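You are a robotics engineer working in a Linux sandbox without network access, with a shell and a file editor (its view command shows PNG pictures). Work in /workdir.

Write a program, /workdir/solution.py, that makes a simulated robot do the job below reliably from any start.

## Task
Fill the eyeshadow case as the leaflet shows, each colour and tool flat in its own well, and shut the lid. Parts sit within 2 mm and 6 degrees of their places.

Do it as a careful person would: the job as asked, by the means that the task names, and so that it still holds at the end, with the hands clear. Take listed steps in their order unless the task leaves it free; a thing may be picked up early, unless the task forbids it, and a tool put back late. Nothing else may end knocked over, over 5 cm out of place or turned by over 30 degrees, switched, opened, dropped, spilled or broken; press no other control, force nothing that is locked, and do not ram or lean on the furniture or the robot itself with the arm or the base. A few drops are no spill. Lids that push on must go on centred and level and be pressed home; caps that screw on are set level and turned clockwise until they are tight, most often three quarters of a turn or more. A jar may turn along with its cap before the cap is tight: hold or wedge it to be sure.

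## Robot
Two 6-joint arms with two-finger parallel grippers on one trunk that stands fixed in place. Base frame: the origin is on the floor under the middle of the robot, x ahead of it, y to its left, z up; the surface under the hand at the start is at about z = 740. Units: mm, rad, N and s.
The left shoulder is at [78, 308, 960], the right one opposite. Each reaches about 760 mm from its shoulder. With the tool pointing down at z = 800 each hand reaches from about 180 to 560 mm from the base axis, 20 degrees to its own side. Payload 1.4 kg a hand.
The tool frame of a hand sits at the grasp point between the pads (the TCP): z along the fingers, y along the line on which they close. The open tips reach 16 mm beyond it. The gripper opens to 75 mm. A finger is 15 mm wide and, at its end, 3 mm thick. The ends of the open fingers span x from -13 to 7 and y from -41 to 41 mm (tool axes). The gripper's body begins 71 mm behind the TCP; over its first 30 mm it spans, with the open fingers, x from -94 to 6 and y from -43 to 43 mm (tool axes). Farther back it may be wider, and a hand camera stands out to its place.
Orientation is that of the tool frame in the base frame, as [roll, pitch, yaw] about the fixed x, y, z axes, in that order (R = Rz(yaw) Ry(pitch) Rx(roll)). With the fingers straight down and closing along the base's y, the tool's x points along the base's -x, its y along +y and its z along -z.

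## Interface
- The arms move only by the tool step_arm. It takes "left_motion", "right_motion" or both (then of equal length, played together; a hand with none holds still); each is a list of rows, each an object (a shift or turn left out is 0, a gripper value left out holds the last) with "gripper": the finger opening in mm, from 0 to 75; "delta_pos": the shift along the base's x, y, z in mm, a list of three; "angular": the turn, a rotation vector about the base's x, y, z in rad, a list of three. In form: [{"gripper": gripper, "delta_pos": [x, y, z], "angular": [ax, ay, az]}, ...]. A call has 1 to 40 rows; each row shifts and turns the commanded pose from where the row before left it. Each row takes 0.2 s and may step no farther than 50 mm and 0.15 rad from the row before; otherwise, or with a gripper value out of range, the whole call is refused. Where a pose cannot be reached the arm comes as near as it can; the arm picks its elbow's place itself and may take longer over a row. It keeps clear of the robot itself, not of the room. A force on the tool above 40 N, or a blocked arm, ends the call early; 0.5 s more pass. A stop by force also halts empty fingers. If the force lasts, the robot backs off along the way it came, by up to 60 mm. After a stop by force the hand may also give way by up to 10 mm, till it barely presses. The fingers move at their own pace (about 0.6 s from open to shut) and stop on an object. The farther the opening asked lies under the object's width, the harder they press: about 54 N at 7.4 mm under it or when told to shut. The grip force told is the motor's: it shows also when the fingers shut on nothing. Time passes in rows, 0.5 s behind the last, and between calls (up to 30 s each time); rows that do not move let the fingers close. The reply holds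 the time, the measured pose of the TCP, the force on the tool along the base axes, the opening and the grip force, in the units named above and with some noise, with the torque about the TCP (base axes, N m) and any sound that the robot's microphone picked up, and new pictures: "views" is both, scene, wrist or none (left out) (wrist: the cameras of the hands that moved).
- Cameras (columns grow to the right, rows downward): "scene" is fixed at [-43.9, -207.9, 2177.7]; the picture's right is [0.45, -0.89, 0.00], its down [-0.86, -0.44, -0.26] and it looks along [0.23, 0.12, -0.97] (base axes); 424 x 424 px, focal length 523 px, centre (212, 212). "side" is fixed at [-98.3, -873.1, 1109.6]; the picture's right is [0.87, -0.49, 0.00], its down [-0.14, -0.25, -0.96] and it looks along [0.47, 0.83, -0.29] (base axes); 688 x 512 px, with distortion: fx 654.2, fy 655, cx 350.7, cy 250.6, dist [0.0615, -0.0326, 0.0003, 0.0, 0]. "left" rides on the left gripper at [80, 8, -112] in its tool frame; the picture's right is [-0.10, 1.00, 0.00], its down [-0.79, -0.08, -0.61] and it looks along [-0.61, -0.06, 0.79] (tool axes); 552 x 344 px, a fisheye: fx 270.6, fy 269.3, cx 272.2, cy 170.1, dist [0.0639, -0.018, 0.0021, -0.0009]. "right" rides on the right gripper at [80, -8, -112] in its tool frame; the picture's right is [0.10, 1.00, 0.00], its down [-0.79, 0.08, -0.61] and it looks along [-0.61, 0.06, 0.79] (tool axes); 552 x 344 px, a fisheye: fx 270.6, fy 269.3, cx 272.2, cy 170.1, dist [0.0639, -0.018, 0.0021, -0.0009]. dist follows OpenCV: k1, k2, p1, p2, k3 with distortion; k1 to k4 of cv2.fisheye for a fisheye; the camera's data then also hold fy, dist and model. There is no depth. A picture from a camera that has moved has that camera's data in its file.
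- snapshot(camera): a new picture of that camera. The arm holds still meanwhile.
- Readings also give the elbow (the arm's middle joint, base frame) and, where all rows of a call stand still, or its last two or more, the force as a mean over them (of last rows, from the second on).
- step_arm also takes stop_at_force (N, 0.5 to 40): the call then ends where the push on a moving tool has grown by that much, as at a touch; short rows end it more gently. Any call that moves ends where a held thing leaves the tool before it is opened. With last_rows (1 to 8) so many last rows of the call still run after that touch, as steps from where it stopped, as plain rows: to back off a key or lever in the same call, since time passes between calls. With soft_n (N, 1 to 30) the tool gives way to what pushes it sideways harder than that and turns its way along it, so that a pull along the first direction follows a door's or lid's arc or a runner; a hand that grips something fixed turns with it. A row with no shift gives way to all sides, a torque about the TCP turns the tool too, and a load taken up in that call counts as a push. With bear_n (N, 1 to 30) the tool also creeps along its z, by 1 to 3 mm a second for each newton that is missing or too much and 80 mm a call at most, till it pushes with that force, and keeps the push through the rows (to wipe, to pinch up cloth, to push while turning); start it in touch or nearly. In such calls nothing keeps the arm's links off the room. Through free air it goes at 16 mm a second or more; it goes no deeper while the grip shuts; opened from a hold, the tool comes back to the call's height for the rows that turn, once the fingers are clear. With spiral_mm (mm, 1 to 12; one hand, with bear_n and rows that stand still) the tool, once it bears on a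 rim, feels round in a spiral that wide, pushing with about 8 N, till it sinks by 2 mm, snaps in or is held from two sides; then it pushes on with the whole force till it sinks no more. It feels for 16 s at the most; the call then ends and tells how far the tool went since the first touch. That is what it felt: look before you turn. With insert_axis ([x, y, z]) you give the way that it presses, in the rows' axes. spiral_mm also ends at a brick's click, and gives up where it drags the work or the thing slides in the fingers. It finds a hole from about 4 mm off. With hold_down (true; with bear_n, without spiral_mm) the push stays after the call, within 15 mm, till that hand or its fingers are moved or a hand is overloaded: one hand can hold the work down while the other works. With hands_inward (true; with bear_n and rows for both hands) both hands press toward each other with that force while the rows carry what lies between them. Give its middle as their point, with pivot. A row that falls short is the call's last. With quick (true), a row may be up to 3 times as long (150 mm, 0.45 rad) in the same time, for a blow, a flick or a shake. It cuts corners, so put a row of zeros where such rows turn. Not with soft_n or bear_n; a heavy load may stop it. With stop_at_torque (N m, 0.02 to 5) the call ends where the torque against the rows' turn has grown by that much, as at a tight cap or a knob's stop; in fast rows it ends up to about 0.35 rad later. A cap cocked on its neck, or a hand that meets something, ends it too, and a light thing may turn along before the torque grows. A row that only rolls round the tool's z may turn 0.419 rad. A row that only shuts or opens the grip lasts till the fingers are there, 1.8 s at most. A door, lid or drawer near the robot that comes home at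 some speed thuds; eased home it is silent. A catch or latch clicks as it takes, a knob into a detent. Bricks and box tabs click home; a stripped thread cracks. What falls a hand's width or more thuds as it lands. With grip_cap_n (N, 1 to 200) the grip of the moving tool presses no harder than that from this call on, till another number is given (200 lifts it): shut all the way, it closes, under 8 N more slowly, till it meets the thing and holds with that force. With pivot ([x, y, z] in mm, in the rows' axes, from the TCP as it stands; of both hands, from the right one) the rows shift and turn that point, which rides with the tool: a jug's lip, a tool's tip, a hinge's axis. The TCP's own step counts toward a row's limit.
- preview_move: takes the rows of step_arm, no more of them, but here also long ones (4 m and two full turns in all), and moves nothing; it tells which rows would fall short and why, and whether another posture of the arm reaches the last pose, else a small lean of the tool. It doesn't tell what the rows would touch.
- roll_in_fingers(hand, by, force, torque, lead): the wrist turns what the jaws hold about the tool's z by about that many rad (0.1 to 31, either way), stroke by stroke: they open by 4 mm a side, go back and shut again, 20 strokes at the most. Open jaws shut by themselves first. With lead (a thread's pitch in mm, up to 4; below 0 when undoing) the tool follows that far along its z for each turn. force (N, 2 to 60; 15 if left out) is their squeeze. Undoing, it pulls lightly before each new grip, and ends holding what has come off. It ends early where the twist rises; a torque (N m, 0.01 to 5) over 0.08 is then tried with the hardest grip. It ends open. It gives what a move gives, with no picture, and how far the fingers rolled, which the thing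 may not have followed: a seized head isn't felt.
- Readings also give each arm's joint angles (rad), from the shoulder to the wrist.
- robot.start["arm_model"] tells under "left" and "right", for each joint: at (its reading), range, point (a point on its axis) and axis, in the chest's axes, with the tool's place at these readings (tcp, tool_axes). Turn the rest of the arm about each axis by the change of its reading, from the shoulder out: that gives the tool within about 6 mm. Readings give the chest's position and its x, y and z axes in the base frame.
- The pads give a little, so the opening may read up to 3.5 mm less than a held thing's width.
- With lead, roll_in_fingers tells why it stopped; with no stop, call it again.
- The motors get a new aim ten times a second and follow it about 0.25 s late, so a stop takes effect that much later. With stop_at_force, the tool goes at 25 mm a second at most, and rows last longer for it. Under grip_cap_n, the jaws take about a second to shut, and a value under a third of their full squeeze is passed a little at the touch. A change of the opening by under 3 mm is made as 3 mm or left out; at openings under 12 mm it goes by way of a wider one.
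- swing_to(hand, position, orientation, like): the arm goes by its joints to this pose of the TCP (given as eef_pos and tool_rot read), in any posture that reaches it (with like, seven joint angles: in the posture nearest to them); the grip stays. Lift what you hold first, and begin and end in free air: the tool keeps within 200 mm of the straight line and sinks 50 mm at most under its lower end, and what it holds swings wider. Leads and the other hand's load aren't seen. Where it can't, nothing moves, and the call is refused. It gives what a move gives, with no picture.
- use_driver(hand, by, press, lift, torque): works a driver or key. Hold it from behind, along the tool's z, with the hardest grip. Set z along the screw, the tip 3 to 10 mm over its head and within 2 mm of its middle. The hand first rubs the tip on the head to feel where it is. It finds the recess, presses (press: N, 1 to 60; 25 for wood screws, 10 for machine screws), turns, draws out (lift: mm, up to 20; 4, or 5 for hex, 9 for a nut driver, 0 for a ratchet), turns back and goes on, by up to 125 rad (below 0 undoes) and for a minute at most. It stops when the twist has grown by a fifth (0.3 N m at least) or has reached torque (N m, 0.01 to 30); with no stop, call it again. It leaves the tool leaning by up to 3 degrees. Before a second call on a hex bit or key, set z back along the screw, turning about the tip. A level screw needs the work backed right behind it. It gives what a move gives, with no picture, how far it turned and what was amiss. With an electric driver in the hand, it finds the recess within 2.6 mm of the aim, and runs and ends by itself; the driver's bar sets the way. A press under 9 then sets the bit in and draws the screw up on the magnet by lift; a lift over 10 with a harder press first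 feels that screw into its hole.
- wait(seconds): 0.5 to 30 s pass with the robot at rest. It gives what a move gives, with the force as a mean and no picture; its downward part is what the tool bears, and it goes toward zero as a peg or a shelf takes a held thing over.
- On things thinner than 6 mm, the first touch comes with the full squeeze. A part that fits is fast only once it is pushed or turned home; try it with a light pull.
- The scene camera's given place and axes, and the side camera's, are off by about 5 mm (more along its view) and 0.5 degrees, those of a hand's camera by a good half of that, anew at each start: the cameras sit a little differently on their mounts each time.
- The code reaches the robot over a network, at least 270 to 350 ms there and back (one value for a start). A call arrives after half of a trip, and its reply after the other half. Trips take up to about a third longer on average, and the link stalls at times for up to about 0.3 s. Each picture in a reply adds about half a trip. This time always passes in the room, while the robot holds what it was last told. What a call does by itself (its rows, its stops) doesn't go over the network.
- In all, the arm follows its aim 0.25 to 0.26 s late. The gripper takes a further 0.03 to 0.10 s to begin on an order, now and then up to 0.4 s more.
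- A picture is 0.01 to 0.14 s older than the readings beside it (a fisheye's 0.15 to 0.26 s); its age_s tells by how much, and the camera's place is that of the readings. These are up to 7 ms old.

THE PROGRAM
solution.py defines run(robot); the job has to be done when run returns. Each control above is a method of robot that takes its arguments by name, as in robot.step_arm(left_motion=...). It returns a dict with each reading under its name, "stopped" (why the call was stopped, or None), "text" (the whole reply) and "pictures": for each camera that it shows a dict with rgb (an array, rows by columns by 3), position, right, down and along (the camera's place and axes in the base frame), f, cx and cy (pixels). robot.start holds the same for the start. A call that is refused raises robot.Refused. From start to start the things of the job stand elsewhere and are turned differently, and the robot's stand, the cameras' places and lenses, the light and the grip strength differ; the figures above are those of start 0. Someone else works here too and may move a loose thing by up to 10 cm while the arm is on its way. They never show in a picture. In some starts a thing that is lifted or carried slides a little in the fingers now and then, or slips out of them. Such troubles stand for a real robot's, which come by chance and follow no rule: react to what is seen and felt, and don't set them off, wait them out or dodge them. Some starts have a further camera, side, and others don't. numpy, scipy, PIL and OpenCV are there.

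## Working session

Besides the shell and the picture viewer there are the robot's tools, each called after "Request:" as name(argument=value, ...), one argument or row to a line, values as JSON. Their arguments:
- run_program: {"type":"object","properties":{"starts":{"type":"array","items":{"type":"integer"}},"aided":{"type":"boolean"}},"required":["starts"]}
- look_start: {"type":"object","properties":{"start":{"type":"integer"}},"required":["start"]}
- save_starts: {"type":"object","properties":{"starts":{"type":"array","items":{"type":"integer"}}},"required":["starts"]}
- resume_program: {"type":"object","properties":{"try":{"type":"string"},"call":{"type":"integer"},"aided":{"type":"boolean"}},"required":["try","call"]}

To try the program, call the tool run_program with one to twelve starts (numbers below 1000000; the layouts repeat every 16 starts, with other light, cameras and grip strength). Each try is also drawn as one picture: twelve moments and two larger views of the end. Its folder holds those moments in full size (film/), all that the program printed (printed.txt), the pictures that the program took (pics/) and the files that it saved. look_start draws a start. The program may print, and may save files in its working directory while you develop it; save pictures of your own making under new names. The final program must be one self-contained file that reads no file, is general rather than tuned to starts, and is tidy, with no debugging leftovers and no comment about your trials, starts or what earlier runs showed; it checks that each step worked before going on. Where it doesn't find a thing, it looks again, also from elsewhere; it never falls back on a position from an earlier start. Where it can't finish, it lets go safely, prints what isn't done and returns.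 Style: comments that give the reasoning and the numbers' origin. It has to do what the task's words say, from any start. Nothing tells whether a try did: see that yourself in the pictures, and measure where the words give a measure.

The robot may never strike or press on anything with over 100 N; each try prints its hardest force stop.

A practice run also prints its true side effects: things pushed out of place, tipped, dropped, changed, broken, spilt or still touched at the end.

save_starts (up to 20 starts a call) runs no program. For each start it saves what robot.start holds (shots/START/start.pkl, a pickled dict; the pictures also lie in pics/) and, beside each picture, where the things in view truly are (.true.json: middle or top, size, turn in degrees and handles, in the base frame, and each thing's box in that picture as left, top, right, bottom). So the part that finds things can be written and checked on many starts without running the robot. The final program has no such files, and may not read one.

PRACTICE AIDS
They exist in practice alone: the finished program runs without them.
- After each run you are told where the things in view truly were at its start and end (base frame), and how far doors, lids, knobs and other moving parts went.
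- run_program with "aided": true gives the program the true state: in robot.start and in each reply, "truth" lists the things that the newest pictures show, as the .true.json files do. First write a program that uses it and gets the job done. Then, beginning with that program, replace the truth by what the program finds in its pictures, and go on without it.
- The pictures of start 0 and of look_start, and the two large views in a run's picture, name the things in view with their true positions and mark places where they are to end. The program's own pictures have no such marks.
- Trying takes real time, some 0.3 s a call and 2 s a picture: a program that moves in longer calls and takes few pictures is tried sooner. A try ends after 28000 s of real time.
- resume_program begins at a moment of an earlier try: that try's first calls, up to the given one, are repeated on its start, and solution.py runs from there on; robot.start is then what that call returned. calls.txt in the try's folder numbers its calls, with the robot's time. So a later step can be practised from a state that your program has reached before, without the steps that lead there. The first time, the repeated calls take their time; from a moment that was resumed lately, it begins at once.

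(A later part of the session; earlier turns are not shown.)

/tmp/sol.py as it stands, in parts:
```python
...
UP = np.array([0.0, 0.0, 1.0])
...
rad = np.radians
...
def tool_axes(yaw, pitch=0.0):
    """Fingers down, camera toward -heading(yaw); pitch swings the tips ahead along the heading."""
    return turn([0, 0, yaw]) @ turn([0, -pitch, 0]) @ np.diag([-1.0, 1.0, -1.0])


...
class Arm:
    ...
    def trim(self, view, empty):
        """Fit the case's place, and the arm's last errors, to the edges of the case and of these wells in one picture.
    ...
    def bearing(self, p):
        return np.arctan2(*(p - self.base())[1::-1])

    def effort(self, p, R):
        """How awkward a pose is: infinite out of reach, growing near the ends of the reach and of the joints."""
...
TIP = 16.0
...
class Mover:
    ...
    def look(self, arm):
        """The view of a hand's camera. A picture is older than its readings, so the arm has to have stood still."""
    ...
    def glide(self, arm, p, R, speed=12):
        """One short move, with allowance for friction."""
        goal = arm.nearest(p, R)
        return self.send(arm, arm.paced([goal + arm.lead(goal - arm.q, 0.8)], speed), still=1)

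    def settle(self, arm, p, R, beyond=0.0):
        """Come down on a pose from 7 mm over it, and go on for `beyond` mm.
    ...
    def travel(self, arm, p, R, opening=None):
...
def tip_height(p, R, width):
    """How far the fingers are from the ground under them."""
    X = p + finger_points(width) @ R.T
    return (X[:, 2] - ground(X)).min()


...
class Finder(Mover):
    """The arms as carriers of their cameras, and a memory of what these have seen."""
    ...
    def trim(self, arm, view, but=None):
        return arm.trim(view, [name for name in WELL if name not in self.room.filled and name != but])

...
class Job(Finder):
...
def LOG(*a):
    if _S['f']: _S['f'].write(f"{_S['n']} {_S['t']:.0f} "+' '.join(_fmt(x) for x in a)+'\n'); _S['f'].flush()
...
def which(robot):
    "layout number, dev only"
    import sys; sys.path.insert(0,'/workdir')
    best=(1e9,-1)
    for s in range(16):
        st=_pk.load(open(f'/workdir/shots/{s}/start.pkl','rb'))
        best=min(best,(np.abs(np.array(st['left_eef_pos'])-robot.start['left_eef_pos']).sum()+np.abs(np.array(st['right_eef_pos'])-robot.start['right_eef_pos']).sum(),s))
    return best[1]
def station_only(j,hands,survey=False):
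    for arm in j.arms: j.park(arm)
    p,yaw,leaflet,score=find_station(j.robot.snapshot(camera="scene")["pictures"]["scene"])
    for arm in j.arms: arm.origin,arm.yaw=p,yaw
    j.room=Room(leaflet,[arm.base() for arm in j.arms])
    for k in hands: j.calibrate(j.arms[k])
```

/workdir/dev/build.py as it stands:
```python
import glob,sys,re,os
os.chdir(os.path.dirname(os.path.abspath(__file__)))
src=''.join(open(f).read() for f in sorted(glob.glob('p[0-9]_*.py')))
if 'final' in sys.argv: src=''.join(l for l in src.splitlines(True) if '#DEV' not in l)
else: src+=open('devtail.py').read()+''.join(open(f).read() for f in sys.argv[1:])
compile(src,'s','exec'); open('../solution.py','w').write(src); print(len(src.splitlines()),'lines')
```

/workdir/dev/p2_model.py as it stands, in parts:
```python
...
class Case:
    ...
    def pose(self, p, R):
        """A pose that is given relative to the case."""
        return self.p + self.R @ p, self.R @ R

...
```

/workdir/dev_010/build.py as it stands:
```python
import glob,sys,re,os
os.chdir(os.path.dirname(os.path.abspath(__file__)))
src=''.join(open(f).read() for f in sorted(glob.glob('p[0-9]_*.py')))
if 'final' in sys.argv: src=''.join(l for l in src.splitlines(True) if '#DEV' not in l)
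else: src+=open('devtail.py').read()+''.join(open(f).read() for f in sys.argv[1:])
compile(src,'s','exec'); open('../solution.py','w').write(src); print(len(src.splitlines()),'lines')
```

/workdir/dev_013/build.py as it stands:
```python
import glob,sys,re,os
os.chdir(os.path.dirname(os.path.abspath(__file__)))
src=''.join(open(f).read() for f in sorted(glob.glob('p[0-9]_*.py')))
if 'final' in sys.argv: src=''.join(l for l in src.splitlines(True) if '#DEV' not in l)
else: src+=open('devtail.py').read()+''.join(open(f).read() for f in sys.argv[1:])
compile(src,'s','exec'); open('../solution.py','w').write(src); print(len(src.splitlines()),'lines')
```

```bash
cd /workdir; cat dev/p8_find.py dev/p5_room.py; cat dev/devtail.py dev/e_run.py dev/lib.py
```

```text
# ---------------------------------------------------------------- seeing where things are

class Finder(Mover):
    """The arms as carriers of their cameras, and a memory of what these have seen."""

    def __init__(self, robot):
        super().__init__(robot)
        self.seen = []  # for each loose thing its possible poses, best first

    def set_up(self):
        for arm in self.arms:
            self.park(arm)
        for _ in range(3):
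            p, yaw, leaflet, score = find_station(self.robot.snapshot(camera="scene")["pictures"]["scene"])
            if score > 0.45:
                break
        else:
            raise Stuck("the case is not in the scene camera's picture")
        LOG('station', p, yaw, leaflet, score) #DEV
        for arm in self.arms:
            arm.origin, arm.yaw = p, yaw
        case.p, case.R = np.zeros(3), np.eye(3)
        self.room = Room(leaflet, [arm.base() for arm in self.arms])
        for arm in self.arms:
            self.calibrate(arm)

    def calibrate(self, arm):
        """Learn the arm's and the camera's errors: from the fingers over the light board, then from the case."""
        def from_above(x, y, z, yaw, opening, pitch=0):
            p = np.array([x, y * arm.side, z], float)
            poses = [(p, tool_axes(arm.bearing(p) + yaw * arm.side, rad(a))) for a in range(pitch, 50, 4)]
            self.travel(arm, *min(poses, key=lambda pose: arm.effort(*pose)), opening)
            return self.look(arm)

        fingers = [from_above(-30, 250, 110, 0.3, 75)]
        self.grip(arm, 30)
        fingers.append(self.look(arm))
        arm.find_fingers(fingers[0])
        cases = []
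        for stop in ((0, 70, 130, 0, 45), (-10, 60, 75, 0.8, 45), (0, 40, 70, -0.5, 45), (-10, 110, 65, 1.3, 45),
                     (10, 100, 100, -1.0, 45), (30, 10, 60, 0.2, 45, 24), (20, 130, 50, 0.4, 45)):
            cases.append(from_above(*stop))
            arm.find_case(cases[-1], 40 if len(cases) == 1 else 16)
            arm.calibrate(cases, fingers, (14, 8, 5))
        misfit = arm.calibrate(cases, fingers, (3, 3))
        LOG('calibrated', arm.name, misfit, arm.errors) #DEV
        if misfit > 1.0:
            raise Stuck(f"the {arm.name} camera does not agree with its arm")
        arm.learnt = arm.errors.copy()
        for view in fingers[:1] + cases[::2]:
            arm.place(view)
            view.board = board_colour(view) if board_colour(view) is not None else view.board
            self.note(view)
        for x, y in ((200, 250), (-70, 280), (-90, 90)):
            self.note(self.look_at(arm, np.array([x, y * arm.side, BOARD_Z]), 270))

    def note(self, view, near=None, radius=0.0):
        """Enter the things in a picture, or those round a place; better sights replace earlier ones of the same spot."""
        found = [fits for fits in find_pans(view, near, radius) + find_tools(view)
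                 if all(np.linalg.norm(fits[0].p - case.seat(name)[0]) > 8 for name in self.room.filled)]
        for fits in found:
            # The leaflet's drawings and the robot's own parts can look like pans.
            fits[0].doubt += 3 * (self.room.fixed(fits[0].p) < -3)
            same = [old for old in self.seen if np.linalg.norm(old[0].p - fits[0].p) < 14]
            if all(fits[0].doubt < old[0].doubt + 1.5 * (near is not None) for old in same):
                self.seen = [old for old in self.seen if all(old is not s for s in same)] + [fits]
        self.forget()
        LOG('note', [(f[0].name, *f[0].p.round().astype(int).tolist(), round(np.degrees(f[0].tilt)), str(round(f[0].doubt, 1))) for f in found if f[0].doubt < 5]) #DEV
        return found

    def forget(self, place=None):
        """Drop what was seen at a place, and renew the list of what the hands must keep off."""
        if place is not None:
            self.seen = [fits for fits in self.seen if np.linalg.norm((fits[0].p - place)[:2]) > 14]
        best = {fit.name: fit for fit in sorted((fits[0] for fits in self.seen), key=lambda f: -f.doubt) if fit.name not in self.room.filled}
        self.room.loose = [f[0] for f in self.seen if f[0].doubt < (5 if f[0] is best.get(f[0].name) else 3)]

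    def nearer_arm(self, p):
        return min(self.arms, key=lambda arm: np.linalg.norm((p - arm.base())[:2]) - 60 * (arm is self.busy))

    def inspect(self, fits):
        """Look at a thing from near, and from a second side if one picture leaves its pose open. None if it is gone."""
        arm, sights = self.nearer_arm(fits[0].p), []
        arm.errors = arm.learnt.copy()
        for _ in range(3):
            place, rivals = fits[0].p, [f for f in fits if f.cost < fits[0].cost + 12]
            self.forget(place)
            self.room.loose.append(fits[0])
            view = self.look_at(arm, place, facing=[f.R[:, 2] for f in rivals[:2]], unlike=[s.view.p for s in sights or fits[0].sights],
                                opening=max(arm.opening, 45))
            new = [f for f in self.note(view, place, 110) if np.linalg.norm(f[0].p - place) < 16]
            if not new:
                return None
            new = min(new, key=lambda f: f[0].doubt + (f[0].name != fits[0].name))
            sights = [s for s in sights if new[0].shape is fits[0].shape] + new[0].sights[-1:]
            if len(sights) == 1:
                if new[0].flat and fits[0].flat and new[0].name == fits[0].name != "metal" and new[0].floor == fits[0].floor:
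                    return new[0]
                fits = new
                continue
            joint = [rest(f.shape, sights, f.p, f.R) for f in new + ([] if new[0].shape.tool else fits)]
            fits = sorted((named(f) for f in joint if f), key=lambda f: f.cost) or new
            if fits[0].support > 0.7 and fits[0].name != "well":
                self.forget(place)
                self.seen.append(fits[:1])
                self.forget()
                return fits[0]
            fits, sights = new, sights[-1:]
        return fits[0]

    def search(self, last):
        """Pictures of all the table within reach, beginning where a thing was last known to be; then from other sides."""
        places = [np.array([x, y, BOARD_Z]) for x in (-150, -20, 110, 240) for y in np.arange(-420, 421, 140.0)]
        places = [p for p in places if self.room.fixed(p + 12 * UP) > -30 and min(np.linalg.norm(p - a.base()) for a in self.arms) < 760]
        places = [last] * 2 + sorted(places, key=lambda p: np.linalg.norm(p - last))
        eyes = []
        for place in places * 2:
            arm = self.nearer_arm(place)
            arm.errors = arm.learnt.copy()
            try:
                view = self.look_at(arm, place, 215, unlike=[eye for at, eye in eyes if at is place], opening=max(arm.opening, 45))
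            except Stuck:
                continue
            eyes.append((place, view.p))
            yield view

    def find(self, name, last):
        """A thing's pose from near; or that of a pan of its shape which shows only its metal back."""
        views, limit = self.search(last), 4.0
        for _ in range(80):
            spots = [fits for fits in self.seen if fits[0].shape is SHAPE[name] and fits[0].name in (name, "metal")]
            spots = sorted(spots, key=lambda fits: fits[0].doubt + 1.5 * (fits[0].name != name))
            if spots and spots[0][0].doubt + 1.5 * (spots[0][0].name != name) < limit:
                last = spots[0][0].p
                try:
                    fit = self.inspect(spots[0])
                except Stuck:
                    self.forget(last)
                    continue
                if fit and fit.shape is SHAPE[name] and fit.name in (name, "metal") and fit.doubt < 5:
                    return fit
                if fit and fit.name in (name, "metal"):
                    self.forget(fit.p)
                if fit is None and spots[0][0].doubt < 3:
                    views = self.search(last)
                continue
            view = next(views, None)
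            if view is None:
                break
            self.note(view)
            limit = min(limit + 0.25, 7)
        raise Stuck(f"the {name} is not to be seen")

    def trim(self, arm, view, but=None):
        return arm.trim(view, [name for name in WELL if name not in self.room.filled and name != but])

    def find_case(self, arm):
        """Look for the case from higher up, as far round its last place as it may have been moved."""
        for distance in (260, 330):
            view = self.look_at(arm, case.p, distance)
            edge = placed(case_outline(case.local(view.p))[::3], np.zeros(3), case.R)
            case.p, yaw, _ = match(view, [(cv2.GaussianBlur(view.grey, (0, 0), 2), edge)], around(case.p[0], 120, 5),
                                   around(case.p[1], 120, 5), around(0, 0.6, 0.04), 6)
            case.R = turn(yaw * UP) @ case.R
            LOG('case found at', case.p, yaw) #DEV
            if self.trim(arm, view):
                return
        raise Stuck("the case is not to be seen")

    def sits(self, arm, view, name):
        """Whether a thing lies in its well, by this picture and, if that leaves it open, by more from other sides.

        In the well it has 1 mm of play. With an edge on the rim it would be 3.8 mm higher at that side.
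        """
        shape, sights, eyes = SHAPE[name], [], []
        while True:
            fit = seated(self.trim(arm, view, name), name)
            if fit:
                sights += fit.sights
                rise, off = misplaced(Fit(shape, sights, WELL[name], SEATED, AT_WELL, WELL_Z, 0.4, 0.4), name)
                LOG('sits?', name, len(sights), 'rise', rise, 'off', off, fit.p - WELL[name], np.degrees(fit.R[:2, 2]), fit.grow, fit.support) #DEV
                # One picture cannot tell a raised end of a tool from one that lies aside.
                if len(sights) > shape.tool and max(rise, off) < 1.5 + 0.2 * len(sights):
                    self.forget(case.seat(name)[0])
                    self.room.filled.append(name)
                    return True
                if len(sights) > shape.tool and max(rise, off) > 5 - len(sights):
                    return False
            else: #DEV
                LOG('sits?', name, 'no outline') #DEV
            eyes.append(view.p)
            if len(eyes) == 2 + bool(sights):
                return False
            view = self.look_at(arm, case.seat(name)[0], 150, facing=[unit([-0.6, 0, 1])] * shape.tool, unlike=eyes, opening=max(arm.opening, 45))


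AT_WELL = np.array([3, 3, 3, 12, 12, 4])


def seated(view, name):
    """A thing at its well, in a view that is relative to the case; None if it does not show there."""
    fit = view and follow(view, SHAPE[name], WELL[name], SEATED, (7, 4, 2.5), AT_WELL, floor=WELL_Z, dark=True)
    return fit if fit and fit.sights[0].shown > 0.6 and may_be(fit, name) else None


def misplaced(fit, name):
    """By how many mm a thing at its well is higher at one side, and off the middle."""
    return np.ptp(fit.shape.corners @ fit.R[2]), np.linalg.norm((fit.p - WELL[name])[:2])


# ---------------------------------------------------------------- what the hands must keep off

TIP = 16.0
HINGE, LID_LENGTH, LID_OPEN = np.array([83.0, 0, 4.0]), 160.0, rad(150)


def finger_points(width):
    """Points on the fingers, in the tool frame: the tips, the slanting rear edge, the front edge and the back."""
    one = [[x, y, TIP] for x in (6.2, 1, -4.3) for y in (0, 2.8)]
    one += [[-9, 0, 10], [-14, 0, 4], [-14, 4.5, 4], [-29, 0, -13], [-29, 7.5, -13], [-54, 2, -40], [-54, 19, -40]]
    one += [[6.2, 0, 11], [6.2, 0, 6], [6.2, 4.5, 6], [6.2, 0, -1], [6.3, 0, -13], [6.3, 7.5, -13], [6.4, 14, -30], [6.5, 21, -45]]
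    return np.concatenate([(np.array(one) + [0, width / 2, 0]) * [1, side, 1] for side in (-1, 1)])


def body_points(width):
    """Points on the gripper's body, its motor and the camera on its stalk."""
    half = max(43, width / 2 + 28)
    points = [[x, y, z] for x in (8, -43, -94) for y in (-half, 0, half) for z in (-65, -100)]
    points += [[-44 + x, y, z] for x, y in ((45, 0), (-45, 0), (0, 45), (0, -45)) for z in (-150, -210)]
    return np.array(points + [[80 + x, y, -112 + z] for x, z in ((-16, 10), (10, 18), (20, -8)) for y in (-22, 22)])


class Room:
    """The fixed things round the case, and the loose ones as last seen."""

    def __init__(self, leaflet, bases):
        self.leaflet, self.bases = leaflet, np.array(bases)
        self.loose, self.filled = [], []
        self.lid_open = True

    def fixed(self, X):
        """Distance of points from leaflet, tool rests, tray, lid and the robot itself."""
        x, y, z = np.moveaxis(X, -1, 0)
        u, v, w = np.moveaxis((X - self.leaflet[0] - UP * TABLE_Z) @ turn([0, 0, self.leaflet[1]]), -1, 0)
        # The arms stand on a plate that begins 63 mm under their swivels and juts 110 mm ahead of them.
        ahead = (X - self.bases[0]) @ np.cross(unit(self.bases[0] - self.bases[1]), UP)
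        parts = [np.maximum.reduce([w * np.cos(LEAN) - u * np.sin(LEAN), np.abs(v) - LEAFLET[0] / 2, w - LEAFLET[1]]),
                 np.maximum.reduce([outside(X, *RESTS), 14 - np.abs(y - RESTS[:, 1].mean()), z - 1]),
                 np.maximum.reduce([y + 368, 85 - x, z - 25]),
                 np.maximum(ahead - 110, z - self.bases[0, 2] + 63)]
        parts += [np.hypot(x - b[0], y - b[1]) - 72 for b in self.bases]
        if self.lid_open:
            X = case.local(X)
            above = (X - HINGE) @ [-np.sin(LID_OPEN), 0, -np.cos(LID_OPEN)]
            parts.append(np.maximum(outside(X, np.array([HINGE[0], -CASE[1]]), np.array([232, CASE[1]])), above - 3))
        return np.minimum.reduce(parts)

    def gap(self, X, but=None):
        """Distance of points from everything but the ground and the thing at the place `but`."""
        gap = self.fixed(X)
        middle = X.reshape(-1, 3).mean(0)
        span = np.linalg.norm(X - middle, axis=-1).max()
        for shape, p, R in [(f.shape, f.p, f.R) for f in self.loose] + [(SHAPE[name], *case.seat(name)) for name in self.filled]:
            if np.linalg.norm(p - middle) < span + 45 and (but is None or np.linalg.norm(p - but) > 14):
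                gap = np.minimum(gap, shape.distance(X, p, R))
        return gap

    def crowding(self, p, R, width, but=None, low=False):
        """A cost for how near a hand comes to things; infinite where it would touch. `low`: the tips work on the ground."""
        fingers, body = (p + points @ R.T for points in (finger_points(width), body_points(width)))
        X = np.concatenate([fingers, body])
        gap = np.minimum(self.gap(X, but), X[:, 2] - ground(X, 3) + np.r_[np.full(len(fingers), 99.0 * low), np.zeros(len(body))])
        tight = min(gap[:len(fingers)].min() + 2, gap[len(fingers):].min() - 2)
        return np.inf if tight < 0 else 6 * max(0, 1 - tight / 9) ** 2

# ---- development recorder
import pickle as _pk, traceback as _tb, time as _tm
np.set_printoptions(suppress=True,precision=2,linewidth=250)
_S=dict(n=0,t=0,views=[],f=None,truth={})
def _fmt(a):
    if isinstance(a,(float,np.floating)): return f'{a:.2f}'
    if isinstance(a,(list,tuple)): return '('+' '.join(_fmt(x) for x in a)+')'
    return str(a)
def LOG(*a):
    if _S['f']: _S['f'].write(f"{_S['n']} {_S['t']:.0f} "+' '.join(_fmt(x) for x in a)+'\n'); _S['f'].flush()
class _Rec:
    def __init__(s,r): s._r=r; s.start=r.start; s.Refused=r.Refused
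    def __getattr__(s,k):
        f=getattr(s._r,k)
        def g(**kw):
            if _S['t']>globals().get('CAP',1500): raise KeyboardInterrupt('CAP')
            r=f(**kw); _S['n']+=1; _S['t']=r.get('time_s',_S['t'])
            for h in HANDS:
                if h+'_contact_force' in r: _S[h+'F']=np.round(r[h+'_contact_force'])
            for t in r.get('truth') or []: _S['truth'][t['name']]=t
            odd=[l for l in r['text'].split('\n') if l.strip() and not l.startswith(('left_','right_','chest','time_s','left joints allow','right joints allow','stops so far','truth'))]
            if odd and k!='snapshot': LOG('TEXT',[l[:260] for l in odd])
            return r
        return g
_view=Arm.view
def _v(self,pic):
    v=_view(self,pic); v.call=_S['n']; v.hand=self.name; _S['views'].append(dict(call=_S['n'],hand=self.name,q=v.q,width=v.width,errors=self.errors.copy(),learnt=self.learnt.copy(),board=v.board,case=(case.p.copy(),case.R.copy()),filled=list(_S['job'].room.filled),meta={k:x for k,x in pic.items() if k!='rgb'})); return v
Arm.view=_v
_init=Mover.__init__
def _i(self,robot): _init(self,robot); _S['job']=self
Mover.__init__=_i
_run=run
def run(robot):
    _S['f']=open('log.txt','w'); t=_tm.process_time()
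    try: (globals().get('experiment') or _run)(_Rec(robot))
    except KeyboardInterrupt: LOG('CAP'); print('cap')
    except Exception: LOG(_tb.format_exc()); print(_tb.format_exc()[-500:])
    LOG('END cpu',_tm.process_time()-t)
    j=_S['job']; st={k:v for k,v in robot.start.items() if k!='pictures'}
    _pk.dump(dict(start=st,views=_S['views'],origin=j.arms[0].origin,yaw=j.arms[0].yaw,leaflet=j.room.leaflet if j.room else None,learnt={a.name:a.learnt for a in j.arms},truth=_S['truth']),open('rec.pkl','wb'))
def which(robot):
    "layout number, dev only"
    import sys; sys.path.insert(0,'/workdir')
    best=(1e9,-1)
    for s in range(16):
        st=_pk.load(open(f'/workdir/shots/{s}/start.pkl','rb'))
        best=min(best,(np.abs(np.array(st['left_eef_pos'])-robot.start['left_eef_pos']).sum()+np.abs(np.array(st['right_eef_pos'])-robot.start['right_eef_pos']).sum(),s))
    return best[1]
def station_only(j,hands,survey=False):
    for arm in j.arms: j.park(arm)
    p,yaw,leaflet,score=find_station(j.robot.snapshot(camera="scene")["pictures"]["scene"])
    for arm in j.arms: arm.origin,arm.yaw=p,yaw
    j.room=Room(leaflet,[arm.base() for arm in j.arms])
    for k in hands: j.calibrate(j.arms[k])
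CAP=620
def experiment(robot):
    w=which(robot); LOG('layout',w)
    j=Job(robot); j.set_up()
    order={2:['yellow','brush','rose'],10:['purple','pencil','pearl'],13:['grey','applicator','bronze']}.get(w,['applicator','rose','red'])
    for name in order+[n for n in ('green','champagne','brush','white','teal','pearl','pink','pencil','blue','brown') if n not in order]:
        try: j.fill(name); LOG('DONE',name)
        except Stuck as why: LOG('FAILED',name,why); j.release()
import glob,os,pickle,sys,time
HERE=os.path.dirname(os.path.abspath(__file__))
SRC=''.join(open(f).read() for f in sorted(glob.glob(HERE+'/p[0-9]_*.py')))
SRC+=open(HERE+'/devtail.py').read()
open('/tmp/sol.py','w').write(SRC)
exec(compile(SRC,'/tmp/sol.py','exec'))
from mont import mont
np.set_printoptions(suppress=True,precision=2,linewidth=220)
def gam(rgb,s=1,g=.65): return cv2.resize((255*(np.clip(rgb,0,255)/255)**g).astype('u1'),None,fx=s,fy=s,interpolation=cv2.INTER_CUBIC)
def dots(im,uv,s=1,c=(0,255,0),r=1):
    for q in np.reshape(uv,(-1,2)):
        if np.abs(q).max()<5000: cv2.circle(im,tuple(np.round((q+.5)*s-.5).astype(int).tolist()),r,c,-1)
    return im
def loadviews():
    O=pickle.load(open(HERE+'/views.pkl','rb')); out={}
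    for k,(o,e,V) in O.items():
        out[k]=[]
        for d in V:
            v=View.__new__(View); v.__dict__.update(d); v.rgb=v.rgb.astype('f4'); v.grey=v.rgb.mean(2); out[k].append(v)
    return out
def ortho(V,z,x0,x1,y0,y1,res):
    X,Y=np.meshgrid(np.arange(x1,x0,-res),np.arange(y1,y0,-res),indexing='ij'); P=np.stack([X,Y,X*0+z],-1); im=np.zeros(P.shape,'f4'); best=np.full(X.shape,1e9)
    for v in V:
        uv=v.pixel(P); d=np.linalg.norm(P-v.p,axis=-1)**2/(v.p[2]-z); ok=v.shows(uv,8)&(d<best)&(np.linalg.norm(uv-v.c,axis=-1)<290); im[ok]=v.sample(v.rgb,uv)[ok]; best[ok]=d[ok]
    return im
def grid(im,x1,y1,res,step=50,c=(255,0,0)):
    for x in range(int(x1//step*step),int(x1-im.shape[0]*res),-step):
        cv2.putText(im,str(x),(2,int((x1-x)/res)-2),0,.4,c)
        for y in range(int(y1//step*step),int(y1-im.shape[1]*res),-step): cv2.drawMarker(im,(int(round((y1-y)/res)),int(round((x1-x)/res))),c,0,7)
    for y in range(int(y1//step*step),int(y1-im.shape[1]*res),-step): cv2.putText(im,str(y),(int((y1-y)/res),12),0,.4,c)
    return im
def loadrun(d):
    """views of a run by call, with arms"""
    from PIL import Image
    d='/workdir/runs/'+d; r=pickle.load(open(d+'/rec.pkl','rb'))
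    arms={h:Arm(h,r['start']) for h in HANDS}
    fs=sorted([f for f in os.listdir(d+'/pics') if f.endswith(('left.png','right.png')) and not f.startswith('000')],key=lambda f:int(f.split('_')[0]))
    if len(fs)!=len(r['views']):
        import json
        keep=[]; k=0
        for v in r['views']:
            while np.abs(np.array(json.load(open(d+'/pics/'+fs[k][:-3]+'json'))['position'])-v['meta']['position']).max()>1e-3: k+=1
            keep.append(fs[k]); k+=1
        fs=keep
    for a in arms.values(): a.origin,a.yaw=r['origin'],r['yaw']; a.learnt=r['learnt'][a.name]; a.errors=a.learnt.copy()
    idx={v['call']:(v,f) for v,f in zip(r['views'],fs)}
    def get(call,learnt=True):
        v,f=idx[call]; a=arms[v['hand']]; a.errors=a.learnt.copy() if learnt else v['errors'].copy()
        a.q=v['q']; a.width=v['width']; a.board=v['board']
        w=View(dict(v['meta'],rgb=np.array(Image.open(d+'/pics/'+f).convert('RGB')))); w.q,w.width,w.board,w.call=v['q'],v['width'],v['board'],call
        a.place(w); case.p,case.R=v.get('case',(np.zeros(3),np.eye(3))); return a,w
    return r,get,list(idx)
def well_dots():
    out=[]
    for n,w in WELL.items():
        if SHAPE[n].round: out+=[w*[1,1,0]+14.43*heading(a) for a in np.arange(24)*np.pi/12]
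        else: out+=[w*[1,1,0]+[x,y,0] for x in (-14.85,14.85) for y in np.linspace(-25.5,25.5,9)]+[w*[1,1,0]+[x,y,0] for y in (-25.5,25.5) for x in np.linspace(-14.85,14.85,7)]
    return np.array(out)
```

```bash
cd /workdir; sed -n 1,130p dev/p2_model.py; cat dev/ed.py; grep -n "^def \|^class " dev/p1_core.py dev/p4_pans.py
```

```text
# ---------------------------------------------------------------- the things, as measured in the hand cameras

# Places count from the middle of the case's top as it stands at first: x toward the hinge, y to the left.
CASE = np.array([80.4, 134.75])  # half sizes
BOARD = np.array([[-109.5, -342.3], [218.5, 342.3]])  # corners
WELL_Z, REST_Z, BOARD_Z, TABLE_Z = -3.8, -2.3, -7.6, -19.6
RESTS = np.array([[75.0, -259.0], [189.0, -215.0]])  # corners of the patch with the tools' two rows of wooden rests
HEIGHT = 9.0  # of pans and tools alike
LEAFLET, LEAN = (424.0, 304.0), rad(60)


def outside(xy, low, high):
    """Distance of points from a rectangle, below zero inside it."""
    d = np.maximum(low - xy[..., :2], xy[..., :2] - high)
    return np.minimum(d.max(-1), 0) + np.linalg.norm(np.maximum(d, 0), axis=-1)


class Case:
    """Where the case stands. It is light and lies loose on the board, so a push may shift it."""

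    def __init__(self):
        self.p, self.R = np.zeros(3), np.eye(3)

    def local(self, X):
        return (X - self.p) @ self.R

    def pose(self, p, R):
        """A pose that is given relative to the case."""
        return self.p + self.R @ p, self.R @ R

    def distance(self, X):
        return outside(self.local(X), -CASE, CASE)

    def seat(self, name):
        return self.pose(WELL[name], SEATED)

    def sinks(self, X):
        """Whether all these points lie over one well, give or take 1.5 mm."""
        X = self.local(np.atleast_2d(X)) * [1, 1, 0] + UP * (WELL_Z + HEIGHT / 2)
        return any(SHAPE[name].distance(X, WELL[name], SEATED).max() < 2.4 for name in WELL)


case = Case()


def ground(X, grow=0.0):
    """Height of case, board or table under points, with their edges moved out by `grow`."""
    return np.where(case.distance(X) < grow, 0.0, np.where(outside(X, *BOARD) < grow, BOARD_Z, TABLE_Z))


def rim_outline(half):
    """A circle or a rectangle with these half sizes, but for its corners."""
    if half[0] == half[1]:
        out = np.array([heading(a) for a in np.arange(48) * np.pi / 24])
        return np.stack([out * half[0], np.cross(UP, out), out], 1)
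    sides = []
    for axis in (0, 1):
        for sign in (-1, 1):
            out, run = sign * np.eye(3)[axis], np.eye(3)[1 - axis] * (half[1 - axis] - 2)
            sides.append(trace(out * half[axis] - run, out * half[axis] + run, out, 10 + 8 * axis))
    return np.concatenate(sides)


class Shape:
    """A pan: its size, the outline of the powder, which ends `rim` short of that, and the outline of its well."""

    tool = False
    slack = 15.0  # on their way down the fingers are so much wider than the thing

    def __init__(self, size, rim, well):
        self.round = size[0] == size[1]
        self.half = np.array(size) / 2
        self.moments = (self.half - rim) / (2 if self.round else np.sqrt(3))
        self.edge, self.well = rim_outline(self.half - rim), rim_outline(np.array(well) / 2)[::2]
        square = np.array([[x, y, 0] for x in (-1, 0, 1) for y in (-1, 0, 1) if x or y])
        self.corners = (self.edge[::2, 2] if self.round else square) * [*self.half, 0]

    def distance(self, X, p, R):
        """Distance of points from a pan whose face has this pose."""
        local = (X - p) @ R
        side = np.hypot(local[..., 0], local[..., 1]) - self.half[0] if self.round else outside(local, -self.half, self.half)
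        return np.maximum(side, np.abs(local[..., 2] + HEIGHT / 2) - HEIGHT / 2)

    def hull(self, p, R):
        """Points round the top and the bottom of a pan whose face has this pose."""
        return p + np.concatenate([self.corners, self.corners - HEIGHT * UP]) @ R.T


class Stick(Shape):
    """A tool: a round handle and a tip, posed like a long pan that just encloses it, with x toward the tip.

    `handle` gives the radius along the handle, and `tint` the weights of red, green and blue that set it off
    from the board, the case, the wood and its own tip.
    """
    tool = True
    slack = 13.0

    def __init__(self, handle, tint):
        super().__init__((72.5, HEIGHT), 0, (74.3, 11.2))
        self.stations, self.radii = np.array(handle, float).T
        self.tint = np.array(tint, np.float32)

    def outline(self, eye):
        """The handle's sides and ends as seen from a place, all in the tool's own frame."""
        x, axis = np.eye(3)[0], -UP * HEIGHT / 2
        toward = unit((eye - axis) * [0, 1, 1])
        aside = np.cross(x, toward)
        rows = [[axis + s * x + way * aside * np.interp(s, self.stations, self.radii), x, way * aside]
                for way in (-1, 1) for s in np.linspace(self.stations[0] + 2, self.stations[-1] - 2, 16)]
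        # The butt shows the far half of its rim to an eye behind it; the tip hides the far half of the other end.
        for k, way, half in ((0, -1, np.sign(eye[0] - self.stations[0])), (-1, 1, 1)):
            for a in np.linspace(-0.55, 0.55, 5):
                out = half * toward * np.cos(a) + aside * np.sin(a)
                rows.append([axis + self.stations[k] * x + self.radii[k] * out, np.cross(x, out), way * x])
        return np.array(rows)

    def tinge(self, view):
        """A picture in which the handle has about 1 and grey things 0, whatever the shade."""
        return cv2.GaussianBlur((view.rgb / view.board) @ self.tint / (view.grey / view.board.mean() + 0.5), (0, 0), 0.8)


ROUND, DEEP = Shape((27, 27), 0.6, (28.86, 28.86)), Shape((49, 28), 0.65, (51.0, 29.7))
TOOLS = {"applicator": Stick([(-36.4, 4.65), (13, 4.75), (19.7, 3.3)], (2.7, -4.5, 1.8)),
         "brush": Stick([(-36.3, 4.2), (10, 4.3), (25, 3.6)], (-1.4, 5.2, -3.8)),
         "pencil": Stick([(-36.3, 4.1), (19.5, 4.1)], (-2.6, 0, 2.6))}

# The leaflet's view from above, row by row from the hinge and from left to right: each row's shape, x and pitch,
# and each powder's red, green and blue as multiples of the board's grey.
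def sub(f,*pairs):
    s=open(f).read()
    for a,b in zip(pairs[::2],pairs[1::2]):
        assert s.count(a)==1,(f,a,s.count(a)); s=s.replace(a,b)
    open(f,'w').write(s)
def cut(f,a,b,new):
    s=open(f).read(); i=s.index(a); j=s.index(b,i) if b else len(s); open(f,'w').write(s[:i]+new+s[j:])
dev/p1_core.py:17:def unit(v):
dev/p1_core.py:22:def turn(w):
dev/p1_core.py:27:def turn_of(R):
dev/p1_core.py:32:def wrap(a, period=2 * np.pi):
dev/p1_core.py:36:def heading(a):
dev/p1_core.py:40:def tool_axes(yaw, pitch=0.0):
dev/p1_core.py:45:def solve(residual, x, spread, noise, soft, rounds=2):
dev/p1_core.py:61:class View:
dev/p1_core.py:119:class Chain:
dev/p1_core.py:175:def trace(start, end, outward, count):
dev/p1_core.py:182:def placed(edge, p, R):
dev/p1_core.py:188:def across(view, edge):
dev/p1_core.py:195:def profiles(view, image, uv, n, reach):
dev/p1_core.py:203:def peaks(s, score):
dev/p1_core.py:210:def find_steps(view, edge, reach):
dev/p1_core.py:221:def match(view, outlines, xs, ys, yaws, gap):
dev/p1_core.py:236:def around(middle, span, step):
dev/p4_pans.py:9:def board_colour(view):
dev/p4_pans.py:19:def patches(view):
dev/p4_pans.py:38:def widened(uv, pixels):
dev/p4_pans.py:43:def poses_of(view, uv, shape):
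dev/p4_pans.py:64:class Sight:
dev/p4_pans.py:102:class RimSight(Sight):
dev/p4_pans.py:111:class ToolSight(Sight):
dev/p4_pans.py:125:class Fit:
dev/p4_pans.py:162:def levelled(R):
dev/p4_pans.py:166:def rest(shape, sights, p, R):
dev/p4_pans.py:197:def misfits(shape, colour, dim=0.0):
dev/p4_pans.py:206:def named(fit):
dev/p4_pans.py:220:def may_be(fit, name):
dev/p4_pans.py:225:def follow(view, shape, p, R, reaches=(3.5, 2.5), spread=FREE, give=0.4, floor=None, dark=False):
dev/p4_pans.py:240:def find_pans(view, near=None, radius=0.0):
dev/p4_pans.py:269:def find_tools(view):
```

```bash
cd /workdir; cat > dev/e_touch.py <<'E'
CAP=420
def experiment(robot):
    w=which(robot); LOG('layout',w)
    j=Job(robot)
    Finder.note=lambda *a,**k:[]
    station_only(j,[0,1])
    for arm in j.arms[::-1]:
        for x,y,yaw,pitch,width in ((-9.7,84.6,0,0,0),(-9.7,84.6,0,0,40),(-9.7,42.3,0,22,0),(-52,84.6,-0.9,0,0),(-9.7,0,0,35,0)):
            arm.errors=arm.learnt.copy()
            tip=np.array([x,y*arm.side,0.]); R=tool_axes(arm.bearing(tip)*(width==0)+yaw*arm.side,rad(pitch))
            p=tip-R@[1,0,TIP]; p=p-UP*tip_height(p,R,width)
            if arm.effort(p,R)==np.inf: LOG('skip',x,y); continue
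            j.travel(arm,p+20*UP,R,width)
            v=j.look(arm); a=tip_height(*arm.pose(),arm.width); j.trim(arm,v); b=tip_height(*arm.pose(),arm.width)
            j.settle(arm,p,R,beyond=6)
            c=tip_height(*arm.pose(),arm.width)
            v=j.look(arm); c2=tip_height(*arm.pose(),arm.width); j.trim(arm,v); d=tip_height(*arm.pose(),arm.width)
            j.settle(arm,p+3*UP,R); e=tip_height(*arm.pose(),arm.width)
            v=j.look(arm); e2=tip_height(*arm.pose(),arm.width); j.trim(arm,v); f=tip_height(*arm.pose(),arm.width)
            LOG('TOUCH',arm.name,x,y,yaw,pitch,width,'hover trim',b-a,'| touch read',c,c2,'pic',d,'| air read',e,e2,'pic',f,'mount',arm.errors[12:15],'width',arm.width)
            j.glide(arm,p+24*UP,R)
E
python3 dev/build.py e_touch.py; grep -n "def finger_corners" -A32 dev/p2_model.py
```

```text
2129 lines
193:def finger_corners(width, side):
194-    """Corners of one finger in the tool frame: the tip's three, its back's knee and heel, the pad's heel."""
195-    corners = [[6.15, 0, 14.4], [6.15, 2.8, 14.4], [-4.3, 0, 14.4], [6.35, 7.47, -12.8], [6.5, 20.7, -45],
196-               [-53.9, 2.5, -40]]
197-    return (np.array(corners) + [0, width / 2, 0]) * [1, side, 1]
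198-
199-
200-def finger_outline(width):
201-    lines = []
202-    for side in (-1, 1):
203-        inner, outer, rear, knee, heel, pad = finger_corners(width, side)
204-        lines += [trace(inner, outer, UP, 7)[2:5], trace(outer, knee, [0, side, 0], 12)[1:],
205-                  trace(knee, heel, [0, side, 0], 16), trace(rear - [0, 0.8 * side, 0], pad, [0, -side, 0], 26)[5:]]
206-    return np.concatenate(lines)
```

Request:
run_program(
  starts=[16,18,21,23,25,28],
  aided=true,
)

```text
start 16: the program ran to its end; ended at 286 s after 129 calls; force stops 0; side effects: none; picture: runs/015_start16/film.png
truly, at the start (base frame, mm): white eyeshadow pan middle [409.0, 74.0, 756.0], turned -85.0 degrees; yellow eyeshadow pan middle [584.0, 82.0, 756.0], turned 83.0 degrees; orange eyeshadow pan middle [306.0, 136.0, 756.0], turned -116.0 degrees; red eyeshadow pan middle [473.0, 132.0, 756.0], turned -11.0 degrees; pink eyeshadow pan middle [459.0, 210.0, 756.0], turned -121.0 degrees; purple eyeshadow pan middle [583.0, 199.0, 756.0], turned 98.0 degrees; green eyeshadow pan middle [473.0, 74.0, 756.0], turned 26.0 degrees; teal eyeshadow pan middle [361.0, 93.0, 756.0], turned 172.0 degrees; blue eyeshadow pan middle [288.0, 212.0, 756.0], turned 119.0 degrees; grey eyeshadow pan middle [548.0, 154.0, 756.0], turned 86.0 degrees; brown eyeshadow pan middle [271.0, 28.0, 751.0], turned 13.0 degrees; black eyeshadow pan middle [409.0, 170.0, 756.0], turned -106.0 degrees; deep pearl pan middle [290.0, -457.0, 754.0], turned 44.0 degrees; deep champagne pan middle [358.0, -453.0, 755.0], turned 158.0 degrees; deep rose pan middle [351.0, -350.0, 756.0], turned 84.0 degrees; deep bronze pan middle [447.0, -443.0, 756.0], turned -169.0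 degrees
truly, at the end (base frame, mm): white eyeshadow pan middle [409.0, 74.0, 756.0], turned -85.0 degrees; yellow eyeshadow pan middle [584.0, 82.0, 756.0], turned 83.0 degrees; orange eyeshadow pan middle [306.0, 136.0, 756.0], turned -116.0 degrees; red eyeshadow pan middle [473.0, 132.0, 756.0], turned -11.0 degrees; pink eyeshadow pan middle [459.0, 210.0, 756.0], turned -121.0 degrees; purple eyeshadow pan middle [583.0, 199.0, 756.0], turned 98.0 degrees; green eyeshadow pan middle [473.0, 74.0, 756.0], turned 26.0 degrees; teal eyeshadow pan middle [361.0, 93.0, 756.0], turned 172.0 degrees; blue eyeshadow pan middle [288.0, 212.0, 756.0], turned 119.0 degrees; grey eyeshadow pan middle [548.0, 154.0, 756.0], turned 86.0 degrees; brown eyeshadow pan middle [271.0, 28.0, 751.0], turned 14.0 degrees; black eyeshadow pan middle [409.0, 170.0, 756.0], turned -106.0 degrees; deep pearl pan middle [290.0, -458.0, 754.0], turned 44.0 degrees; deep champagne pan middle [358.0, -453.0, 755.0], turned 159.0 degrees; deep rose pan middle [351.0, -350.0, 756.0], turned 84.0 degrees; deep bronze pan middle [447.0, -443.0, 756.0], turned -169.0 degrees

start 18: the program ran to its end; ended at 291 s after 129 calls; force stops 0; side effects: none; picture: runs/015_start18/film.png
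truly, at the start (base frame, mm): white eyeshadow pan middle [603.0, 341.0, 750.0], turned 63.0 degrees; yellow eyeshadow pan middle [759.0, 239.0, 745.0], turned 172.0 degrees; orange eyeshadow pan middle [505.0, 337.0, 752.0], turned -97.0 degrees; red eyeshadow pan middle [348.0, 259.0, 756.0], turned -107.0 degrees; pink eyeshadow pan middle [520.0, 173.0, 756.0], turned 110.0 degrees; purple eyeshadow pan middle [641.0, 157.0, 756.0], turned -179.0 degrees; green eyeshadow pan middle [323.0, 167.0, 752.0], turned 165.0 degrees; teal eyeshadow pan middle [513.0, 239.0, 756.0], turned 62.0 degrees; blue eyeshadow pan middle [439.0, 329.0, 756.0], turned -113.0 degrees; grey eyeshadow pan middle [628.0, 209.0, 756.0], turned 43.0 degrees; brown eyeshadow pan middle [406.0, 270.0, 756.0], turned -134.0 degrees; black eyeshadow pan middle [459.0, 232.0, 756.0], turned -122.0 degrees; deep pearl pan middle [482.0, -278.0, 756.0], turned 173.0 degrees; deep champagne pan middle [490.0, -331.0, 756.0], turned -11.0 degrees; deep rose pan middle [407.0, -279.0, 756.0], turned 72.0 degrees; deep bronze pan middle [321.0, -23.0, 753.0], turned -180.0 degrees
truly, at the end (base frame, mm): white eyeshadow pan middle [603.0, 342.0, 750.0], turned 63.0 degrees; yellow eyeshadow pan middle [759.0, 239.0, 745.0], turned 172.0 degrees; orange eyeshadow pan middle [505.0, 338.0, 751.0], turned -97.0 degrees; red eyeshadow pan middle [348.0, 259.0, 756.0], turned -107.0 degrees; pink eyeshadow pan middle [468.0, 169.0, 756.0], turned 115.0 degrees; purple eyeshadow pan middle [641.0, 157.0, 756.0], turned -179.0 degrees; green eyeshadow pan middle [323.0, 167.0, 752.0], turned 165.0 degrees; teal eyeshadow pan middle [513.0, 239.0, 756.0], turned 62.0 degrees; blue eyeshadow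 pan middle [439.0, 329.0, 756.0], turned -113.0 degrees; grey eyeshadow pan middle [628.0, 209.0, 756.0], turned 43.0 degrees; brown eyeshadow pan middle [406.0, 270.0, 756.0], turned -134.0 degrees; black eyeshadow pan middle [459.0, 232.0, 756.0], turned -122.0 degrees; deep pearl pan middle [482.0, -278.0, 756.0], turned 173.0 degrees; deep champagne pan middle [490.0, -331.0, 756.0], turned -11.0 degrees; deep rose pan middle [407.0, -279.0, 756.0], turned 72.0 degrees; deep bronze pan middle [321.0, -23.0, 753.0], turned -180.0 degrees

start 21: the program ran to its end; ended at 257 s after 114 calls; force stops 0; side effects: none; picture: runs/015_start21/film.png
truly, at the start (base frame, mm): white eyeshadow pan middle [571.0, 154.0, 756.0], turned -175.0 degrees; yellow eyeshadow pan middle [655.0, 252.0, 756.0], turned 148.0 degrees; orange eyeshadow pan middle [601.0, 286.0, 752.0], turned -72.0 degrees; red eyeshadow pan middle [531.0, 206.0, 756.0], turned 126.0 degrees; pink eyeshadow pan middle [524.0, 257.0, 756.0], turned -170.0 degrees; purple eyeshadow pan middle [639.0, 165.0, 756.0], turned 141.0 degrees; green eyeshadow pan middle [558.0, 107.0, 756.0], turned 72.0 degrees; teal eyeshadow pan middle [425.0, 244.0, 756.0], turned 3.0 degrees; blue eyeshadow pan middle [370.0, 151.0, 751.0], turned -4.0 degrees; grey eyeshadow pan middle [601.0, 229.0, 756.0], turned -30.0 degrees; brown eyeshadow pan middle [458.0, 196.0, 756.0], turned 146.0 degrees; black eyeshadow pan middle [375.0, 241.0, 753.0], turned -95.0 degrees; deep pearl pan middle [406.0, -356.0, 756.0], turned -61.0 degrees; deep champagne pan middle [524.0, -378.0, 756.0], turned -123.0 degrees; deep rose pan middle [411.0, -298.0, 756.0], turned 0.0 degrees; deep bronze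 pan middle [372.0, -99.0, 753.0], turned -62.0 degrees
truly, at the end (base frame, mm): white eyeshadow pan middle [571.0, 154.0, 756.0], turned -175.0 degrees; yellow eyeshadow pan middle [655.0, 252.0, 756.0], turned 148.0 degrees; orange eyeshadow pan middle [601.0, 286.0, 752.0], turned -73.0 degrees; red eyeshadow pan middle [531.0, 206.0, 756.0], turned 126.0 degrees; pink eyeshadow pan middle [524.0, 257.0, 756.0], turned -170.0 degrees; purple eyeshadow pan middle [639.0, 165.0, 756.0], turned 141.0 degrees; green eyeshadow pan middle [558.0, 107.0, 756.0], turned 72.0 degrees; teal eyeshadow pan middle [425.0, 244.0, 756.0], turned 3.0 degrees; blue eyeshadow pan middle [370.0, 151.0, 751.0], turned -5.0 degrees; grey eyeshadow pan middle [601.0, 229.0, 756.0], turned -30.0 degrees; brown eyeshadow pan middle [458.0, 196.0, 756.0], turned 146.0 degrees; black eyeshadow pan middle [375.0, 241.0, 753.0], turned -96.0 degrees; deep pearl pan middle [406.0, -356.0, 756.0], turned -61.0 degrees; deep champagne pan middle [524.0, -378.0, 756.0], turned -123.0 degrees; deep rose pan middle [411.0, -298.0, 756.0], turned 0.0 degrees; deep bronze pan middle [372.0, -99.0, 753.0], turned -62.0 degrees

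start 23: the program ran to its end; ended at 302 s after 130 calls; force stops 0; side effects: none; picture: runs/015_start23/film.png
truly, at the start (base frame, mm): white eyeshadow pan middle [296.0, 100.0, 756.0], turned -65.0 degrees; yellow eyeshadow pan middle [525.0, 125.0, 756.0], turned -137.0 degrees; orange eyeshadow pan middle [272.0, 52.0, 751.0], turned -68.0 degrees; red eyeshadow pan middle [398.0, 77.0, 756.0], turned 138.0 degrees; pink eyeshadow pan middle [274.0, -2.0, 752.0], turned 105.0 degrees; purple eyeshadow pan middle [537.0, 200.0, 756.0], turned -144.0 degrees; green eyeshadow pan middle [473.0, 74.0, 756.0], turned 26.0 degrees; teal eyeshadow pan middle [275.0, 162.0, 753.0], turned 127.0 degrees; blue eyeshadow pan middle [473.0, 190.0, 756.0], turned -48.0 degrees; grey eyeshadow pan middle [593.0, 119.0, 756.0], turned 29.0 degrees; brown eyeshadow pan middle [294.0, 237.0, 752.0], turned 153.0 degrees; black eyeshadow pan middle [370.0, 225.0, 756.0], turned -150.0 degrees; deep pearl pan middle [340.0, -340.0, 756.0], turned -80.0 degrees; deep champagne pan middle [322.0, -416.0, 756.0], turned -105.0 degrees; deep rose pan middle [274.0, -97.0, 754.0], turned 104.0 degrees; deep bronze pan middle [401.0, -290.0, 756.0], turned -56.0 degrees
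truly, at the end (base frame, mm): white eyeshadow pan middle [296.0, 100.0, 756.0], turned -65.0 degrees; yellow eyeshadow pan middle [525.0, 125.0, 756.0], turned -137.0 degrees; orange eyeshadow pan middle [272.0, 52.0, 751.0], turned -68.0 degrees; red eyeshadow pan middle [398.0, 77.0, 756.0], turned 138.0 degrees; pink eyeshadow pan middle [274.0, -2.0, 752.0], turned 105.0 degrees; purple eyeshadow pan middle [537.0, 200.0, 756.0], turned -144.0 degrees; green eyeshadow pan middle [473.0, 74.0, 756.0], turned 26.0 degrees; teal eyeshadow pan middle [275.0, 162.0, 753.0], turned 130.0 degrees; blue eyeshadow pan middle [473.0, 190.0, 756.0], turned -48.0 degrees; grey eyeshadow pan middle [593.0, 119.0, 756.0], turned 29.0 degrees; brown eyeshadow pan middle [294.0, 237.0, 752.0], turned 153.0 degrees; black eyeshadow pan middle [370.0, 225.0, 756.0], turned -150.0 degrees; deep pearl pan middle [340.0, -340.0, 756.0], turned -80.0 degrees; deep champagne pan middle [322.0, -416.0, 756.0], turned -105.0 degrees; deep rose pan middle [273.0, -97.0, 753.0], turned 103.0 degrees; deep bronze pan middle [401.0, -290.0, 756.0], turned -56.0 degrees

start 25: the program ran to its end; ended at 297 s after 129 calls; force stops 0; side effects: none; picture: runs/015_start25/film.png
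truly, at the start (base frame, mm): white eyeshadow pan middle [409.0, 74.0, 756.0], turned -85.0 degrees; yellow eyeshadow pan middle [683.0, 174.0, 745.0], turned -12.0 degrees; orange eyeshadow pan middle [504.0, 228.0, 756.0], turned -158.0 degrees; red eyeshadow pan middle [292.0, 167.0, 756.0], turned 142.0 degrees; pink eyeshadow pan middle [412.0, 224.0, 756.0], turned -162.0 degrees; purple eyeshadow pan middle [621.0, 212.0, 750.0], turned 72.0 degrees; green eyeshadow pan middle [473.0, 74.0, 756.0], turned 26.0 degrees; teal eyeshadow pan middle [344.0, 225.0, 756.0], turned -75.0 degrees; blue eyeshadow pan middle [464.0, 126.0, 756.0], turned -70.0 degrees; grey eyeshadow pan middle [592.0, 139.0, 756.0], turned 92.0 degrees; brown eyeshadow pan middle [269.0, 49.0, 751.0], turned 132.0 degrees; black eyeshadow pan middle [333.0, 66.0, 756.0], turned -110.0 degrees; deep pearl pan middle [277.0, -319.0, 755.0], turned -5.0 degrees; deep champagne pan middle [394.0, -461.0, 753.0], turned 119.0 degrees; deep rose pan middle [342.0, -379.0, 756.0], turned -74.0 degrees; deep bronze pan middle [275.0, -452.0, 754.0], turned 41.0 degrees
truly, at the end (base frame, mm): white eyeshadow pan middle [409.0, 74.0, 756.0], turned -85.0 degrees; yellow eyeshadow pan middle [683.0, 174.0, 745.0], turned -12.0 degrees; orange eyeshadow pan middle [504.0, 228.0, 756.0], turned -158.0 degrees; red eyeshadow pan middle [292.0, 167.0, 756.0], turned 142.0 degrees; pink eyeshadow pan middle [412.0, 224.0, 756.0], turned -162.0 degrees; purple eyeshadow pan middle [622.0, 212.0, 750.0], turned 72.0 degrees; green eyeshadow pan middle [473.0, 74.0, 756.0], turned 26.0 degrees; teal eyeshadow pan middle [344.0, 225.0, 756.0], turned -75.0 degrees; blue eyeshadow pan middle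 [464.0, 126.0, 756.0], turned -70.0 degrees; grey eyeshadow pan middle [592.0, 139.0, 756.0], turned 92.0 degrees; brown eyeshadow pan middle [269.0, 49.0, 750.0], turned 133.0 degrees; black eyeshadow pan middle [333.0, 66.0, 756.0], turned -110.0 degrees; deep pearl pan middle [276.0, -319.0, 755.0], turned -4.0 degrees; deep champagne pan middle [394.0, -461.0, 753.0], turned 119.0 degrees; deep rose pan middle [342.0, -379.0, 756.0], turned -74.0 degrees; deep bronze pan middle [274.0, -452.0, 754.0], turned 40.0 degrees

start 28: the program ran to its end; ended at 296 s after 130 calls; force stops 0; side effects: none; picture: runs/015_start28/film.png
truly, at the start (base frame, mm): white eyeshadow pan middle [402.0, 188.0, 756.0], turned 113.0 degrees; yellow eyeshadow pan middle [528.0, 218.0, 756.0], turned 9.0 degrees; orange eyeshadow pan middle [452.0, 185.0, 756.0], turned 34.0 degrees; red eyeshadow pan middle [355.0, 250.0, 756.0], turned 63.0 degrees; pink eyeshadow pan middle [351.0, 193.0, 756.0], turned -135.0 degrees; purple eyeshadow pan middle [537.0, 124.0, 756.0], turned 137.0 degrees; green eyeshadow pan middle [473.0, 124.0, 756.0], turned 26.0 degrees; teal eyeshadow pan middle [283.0, 198.0, 756.0], turned -172.0 degrees; blue eyeshadow pan middle [450.0, 289.0, 751.0], turned -129.0 degrees; grey eyeshadow pan middle [594.0, 193.0, 756.0], turned 14.0 degrees; brown eyeshadow pan middle [304.0, 114.0, 756.0], turned -86.0 degrees; black eyeshadow pan middle [365.0, 110.0, 756.0], turned -100.0 degrees; deep pearl pan middle [480.0, -393.0, 756.0], turned 4.0 degrees; deep champagne pan middle [438.0, -254.0, 756.0], turned -105.0 degrees; deep rose pan middle [319.0, -403.0, 756.0], turned -115.0 degrees; deep bronze pan middle [385.0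, -407.0, 754.0], turned 76.0 degrees
truly, at the end (base frame, mm): white eyeshadow pan middle [402.0, 188.0, 756.0], turned 113.0 degrees; yellow eyeshadow pan middle [528.0, 218.0, 756.0], turned 9.0 degrees; orange eyeshadow pan middle [452.0, 185.0, 756.0], turned 34.0 degrees; red eyeshadow pan middle [355.0, 250.0, 756.0], turned 63.0 degrees; pink eyeshadow pan middle [351.0, 193.0, 756.0], turned -135.0 degrees; purple eyeshadow pan middle [537.0, 124.0, 756.0], turned 137.0 degrees; green eyeshadow pan middle [473.0, 124.0, 756.0], turned 26.0 degrees; teal eyeshadow pan middle [283.0, 198.0, 756.0], turned -172.0 degrees; blue eyeshadow pan middle [450.0, 290.0, 751.0], turned -129.0 degrees; grey eyeshadow pan middle [594.0, 193.0, 756.0], turned 14.0 degrees; brown eyeshadow pan middle [304.0, 114.0, 756.0], turned -86.0 degrees; black eyeshadow pan middle [365.0, 110.0, 756.0], turned -100.0 degrees; deep pearl pan middle [480.0, -393.0, 756.0], turned 4.0 degrees; deep champagne pan middle [438.0, -254.0, 756.0], turned -105.0 degrees; deep rose pan middle [319.0, -404.0, 755.0], turned -115.0 degrees; deep bronze pan middle [385.0, -407.0, 754.0], turned 77.0 degrees
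```

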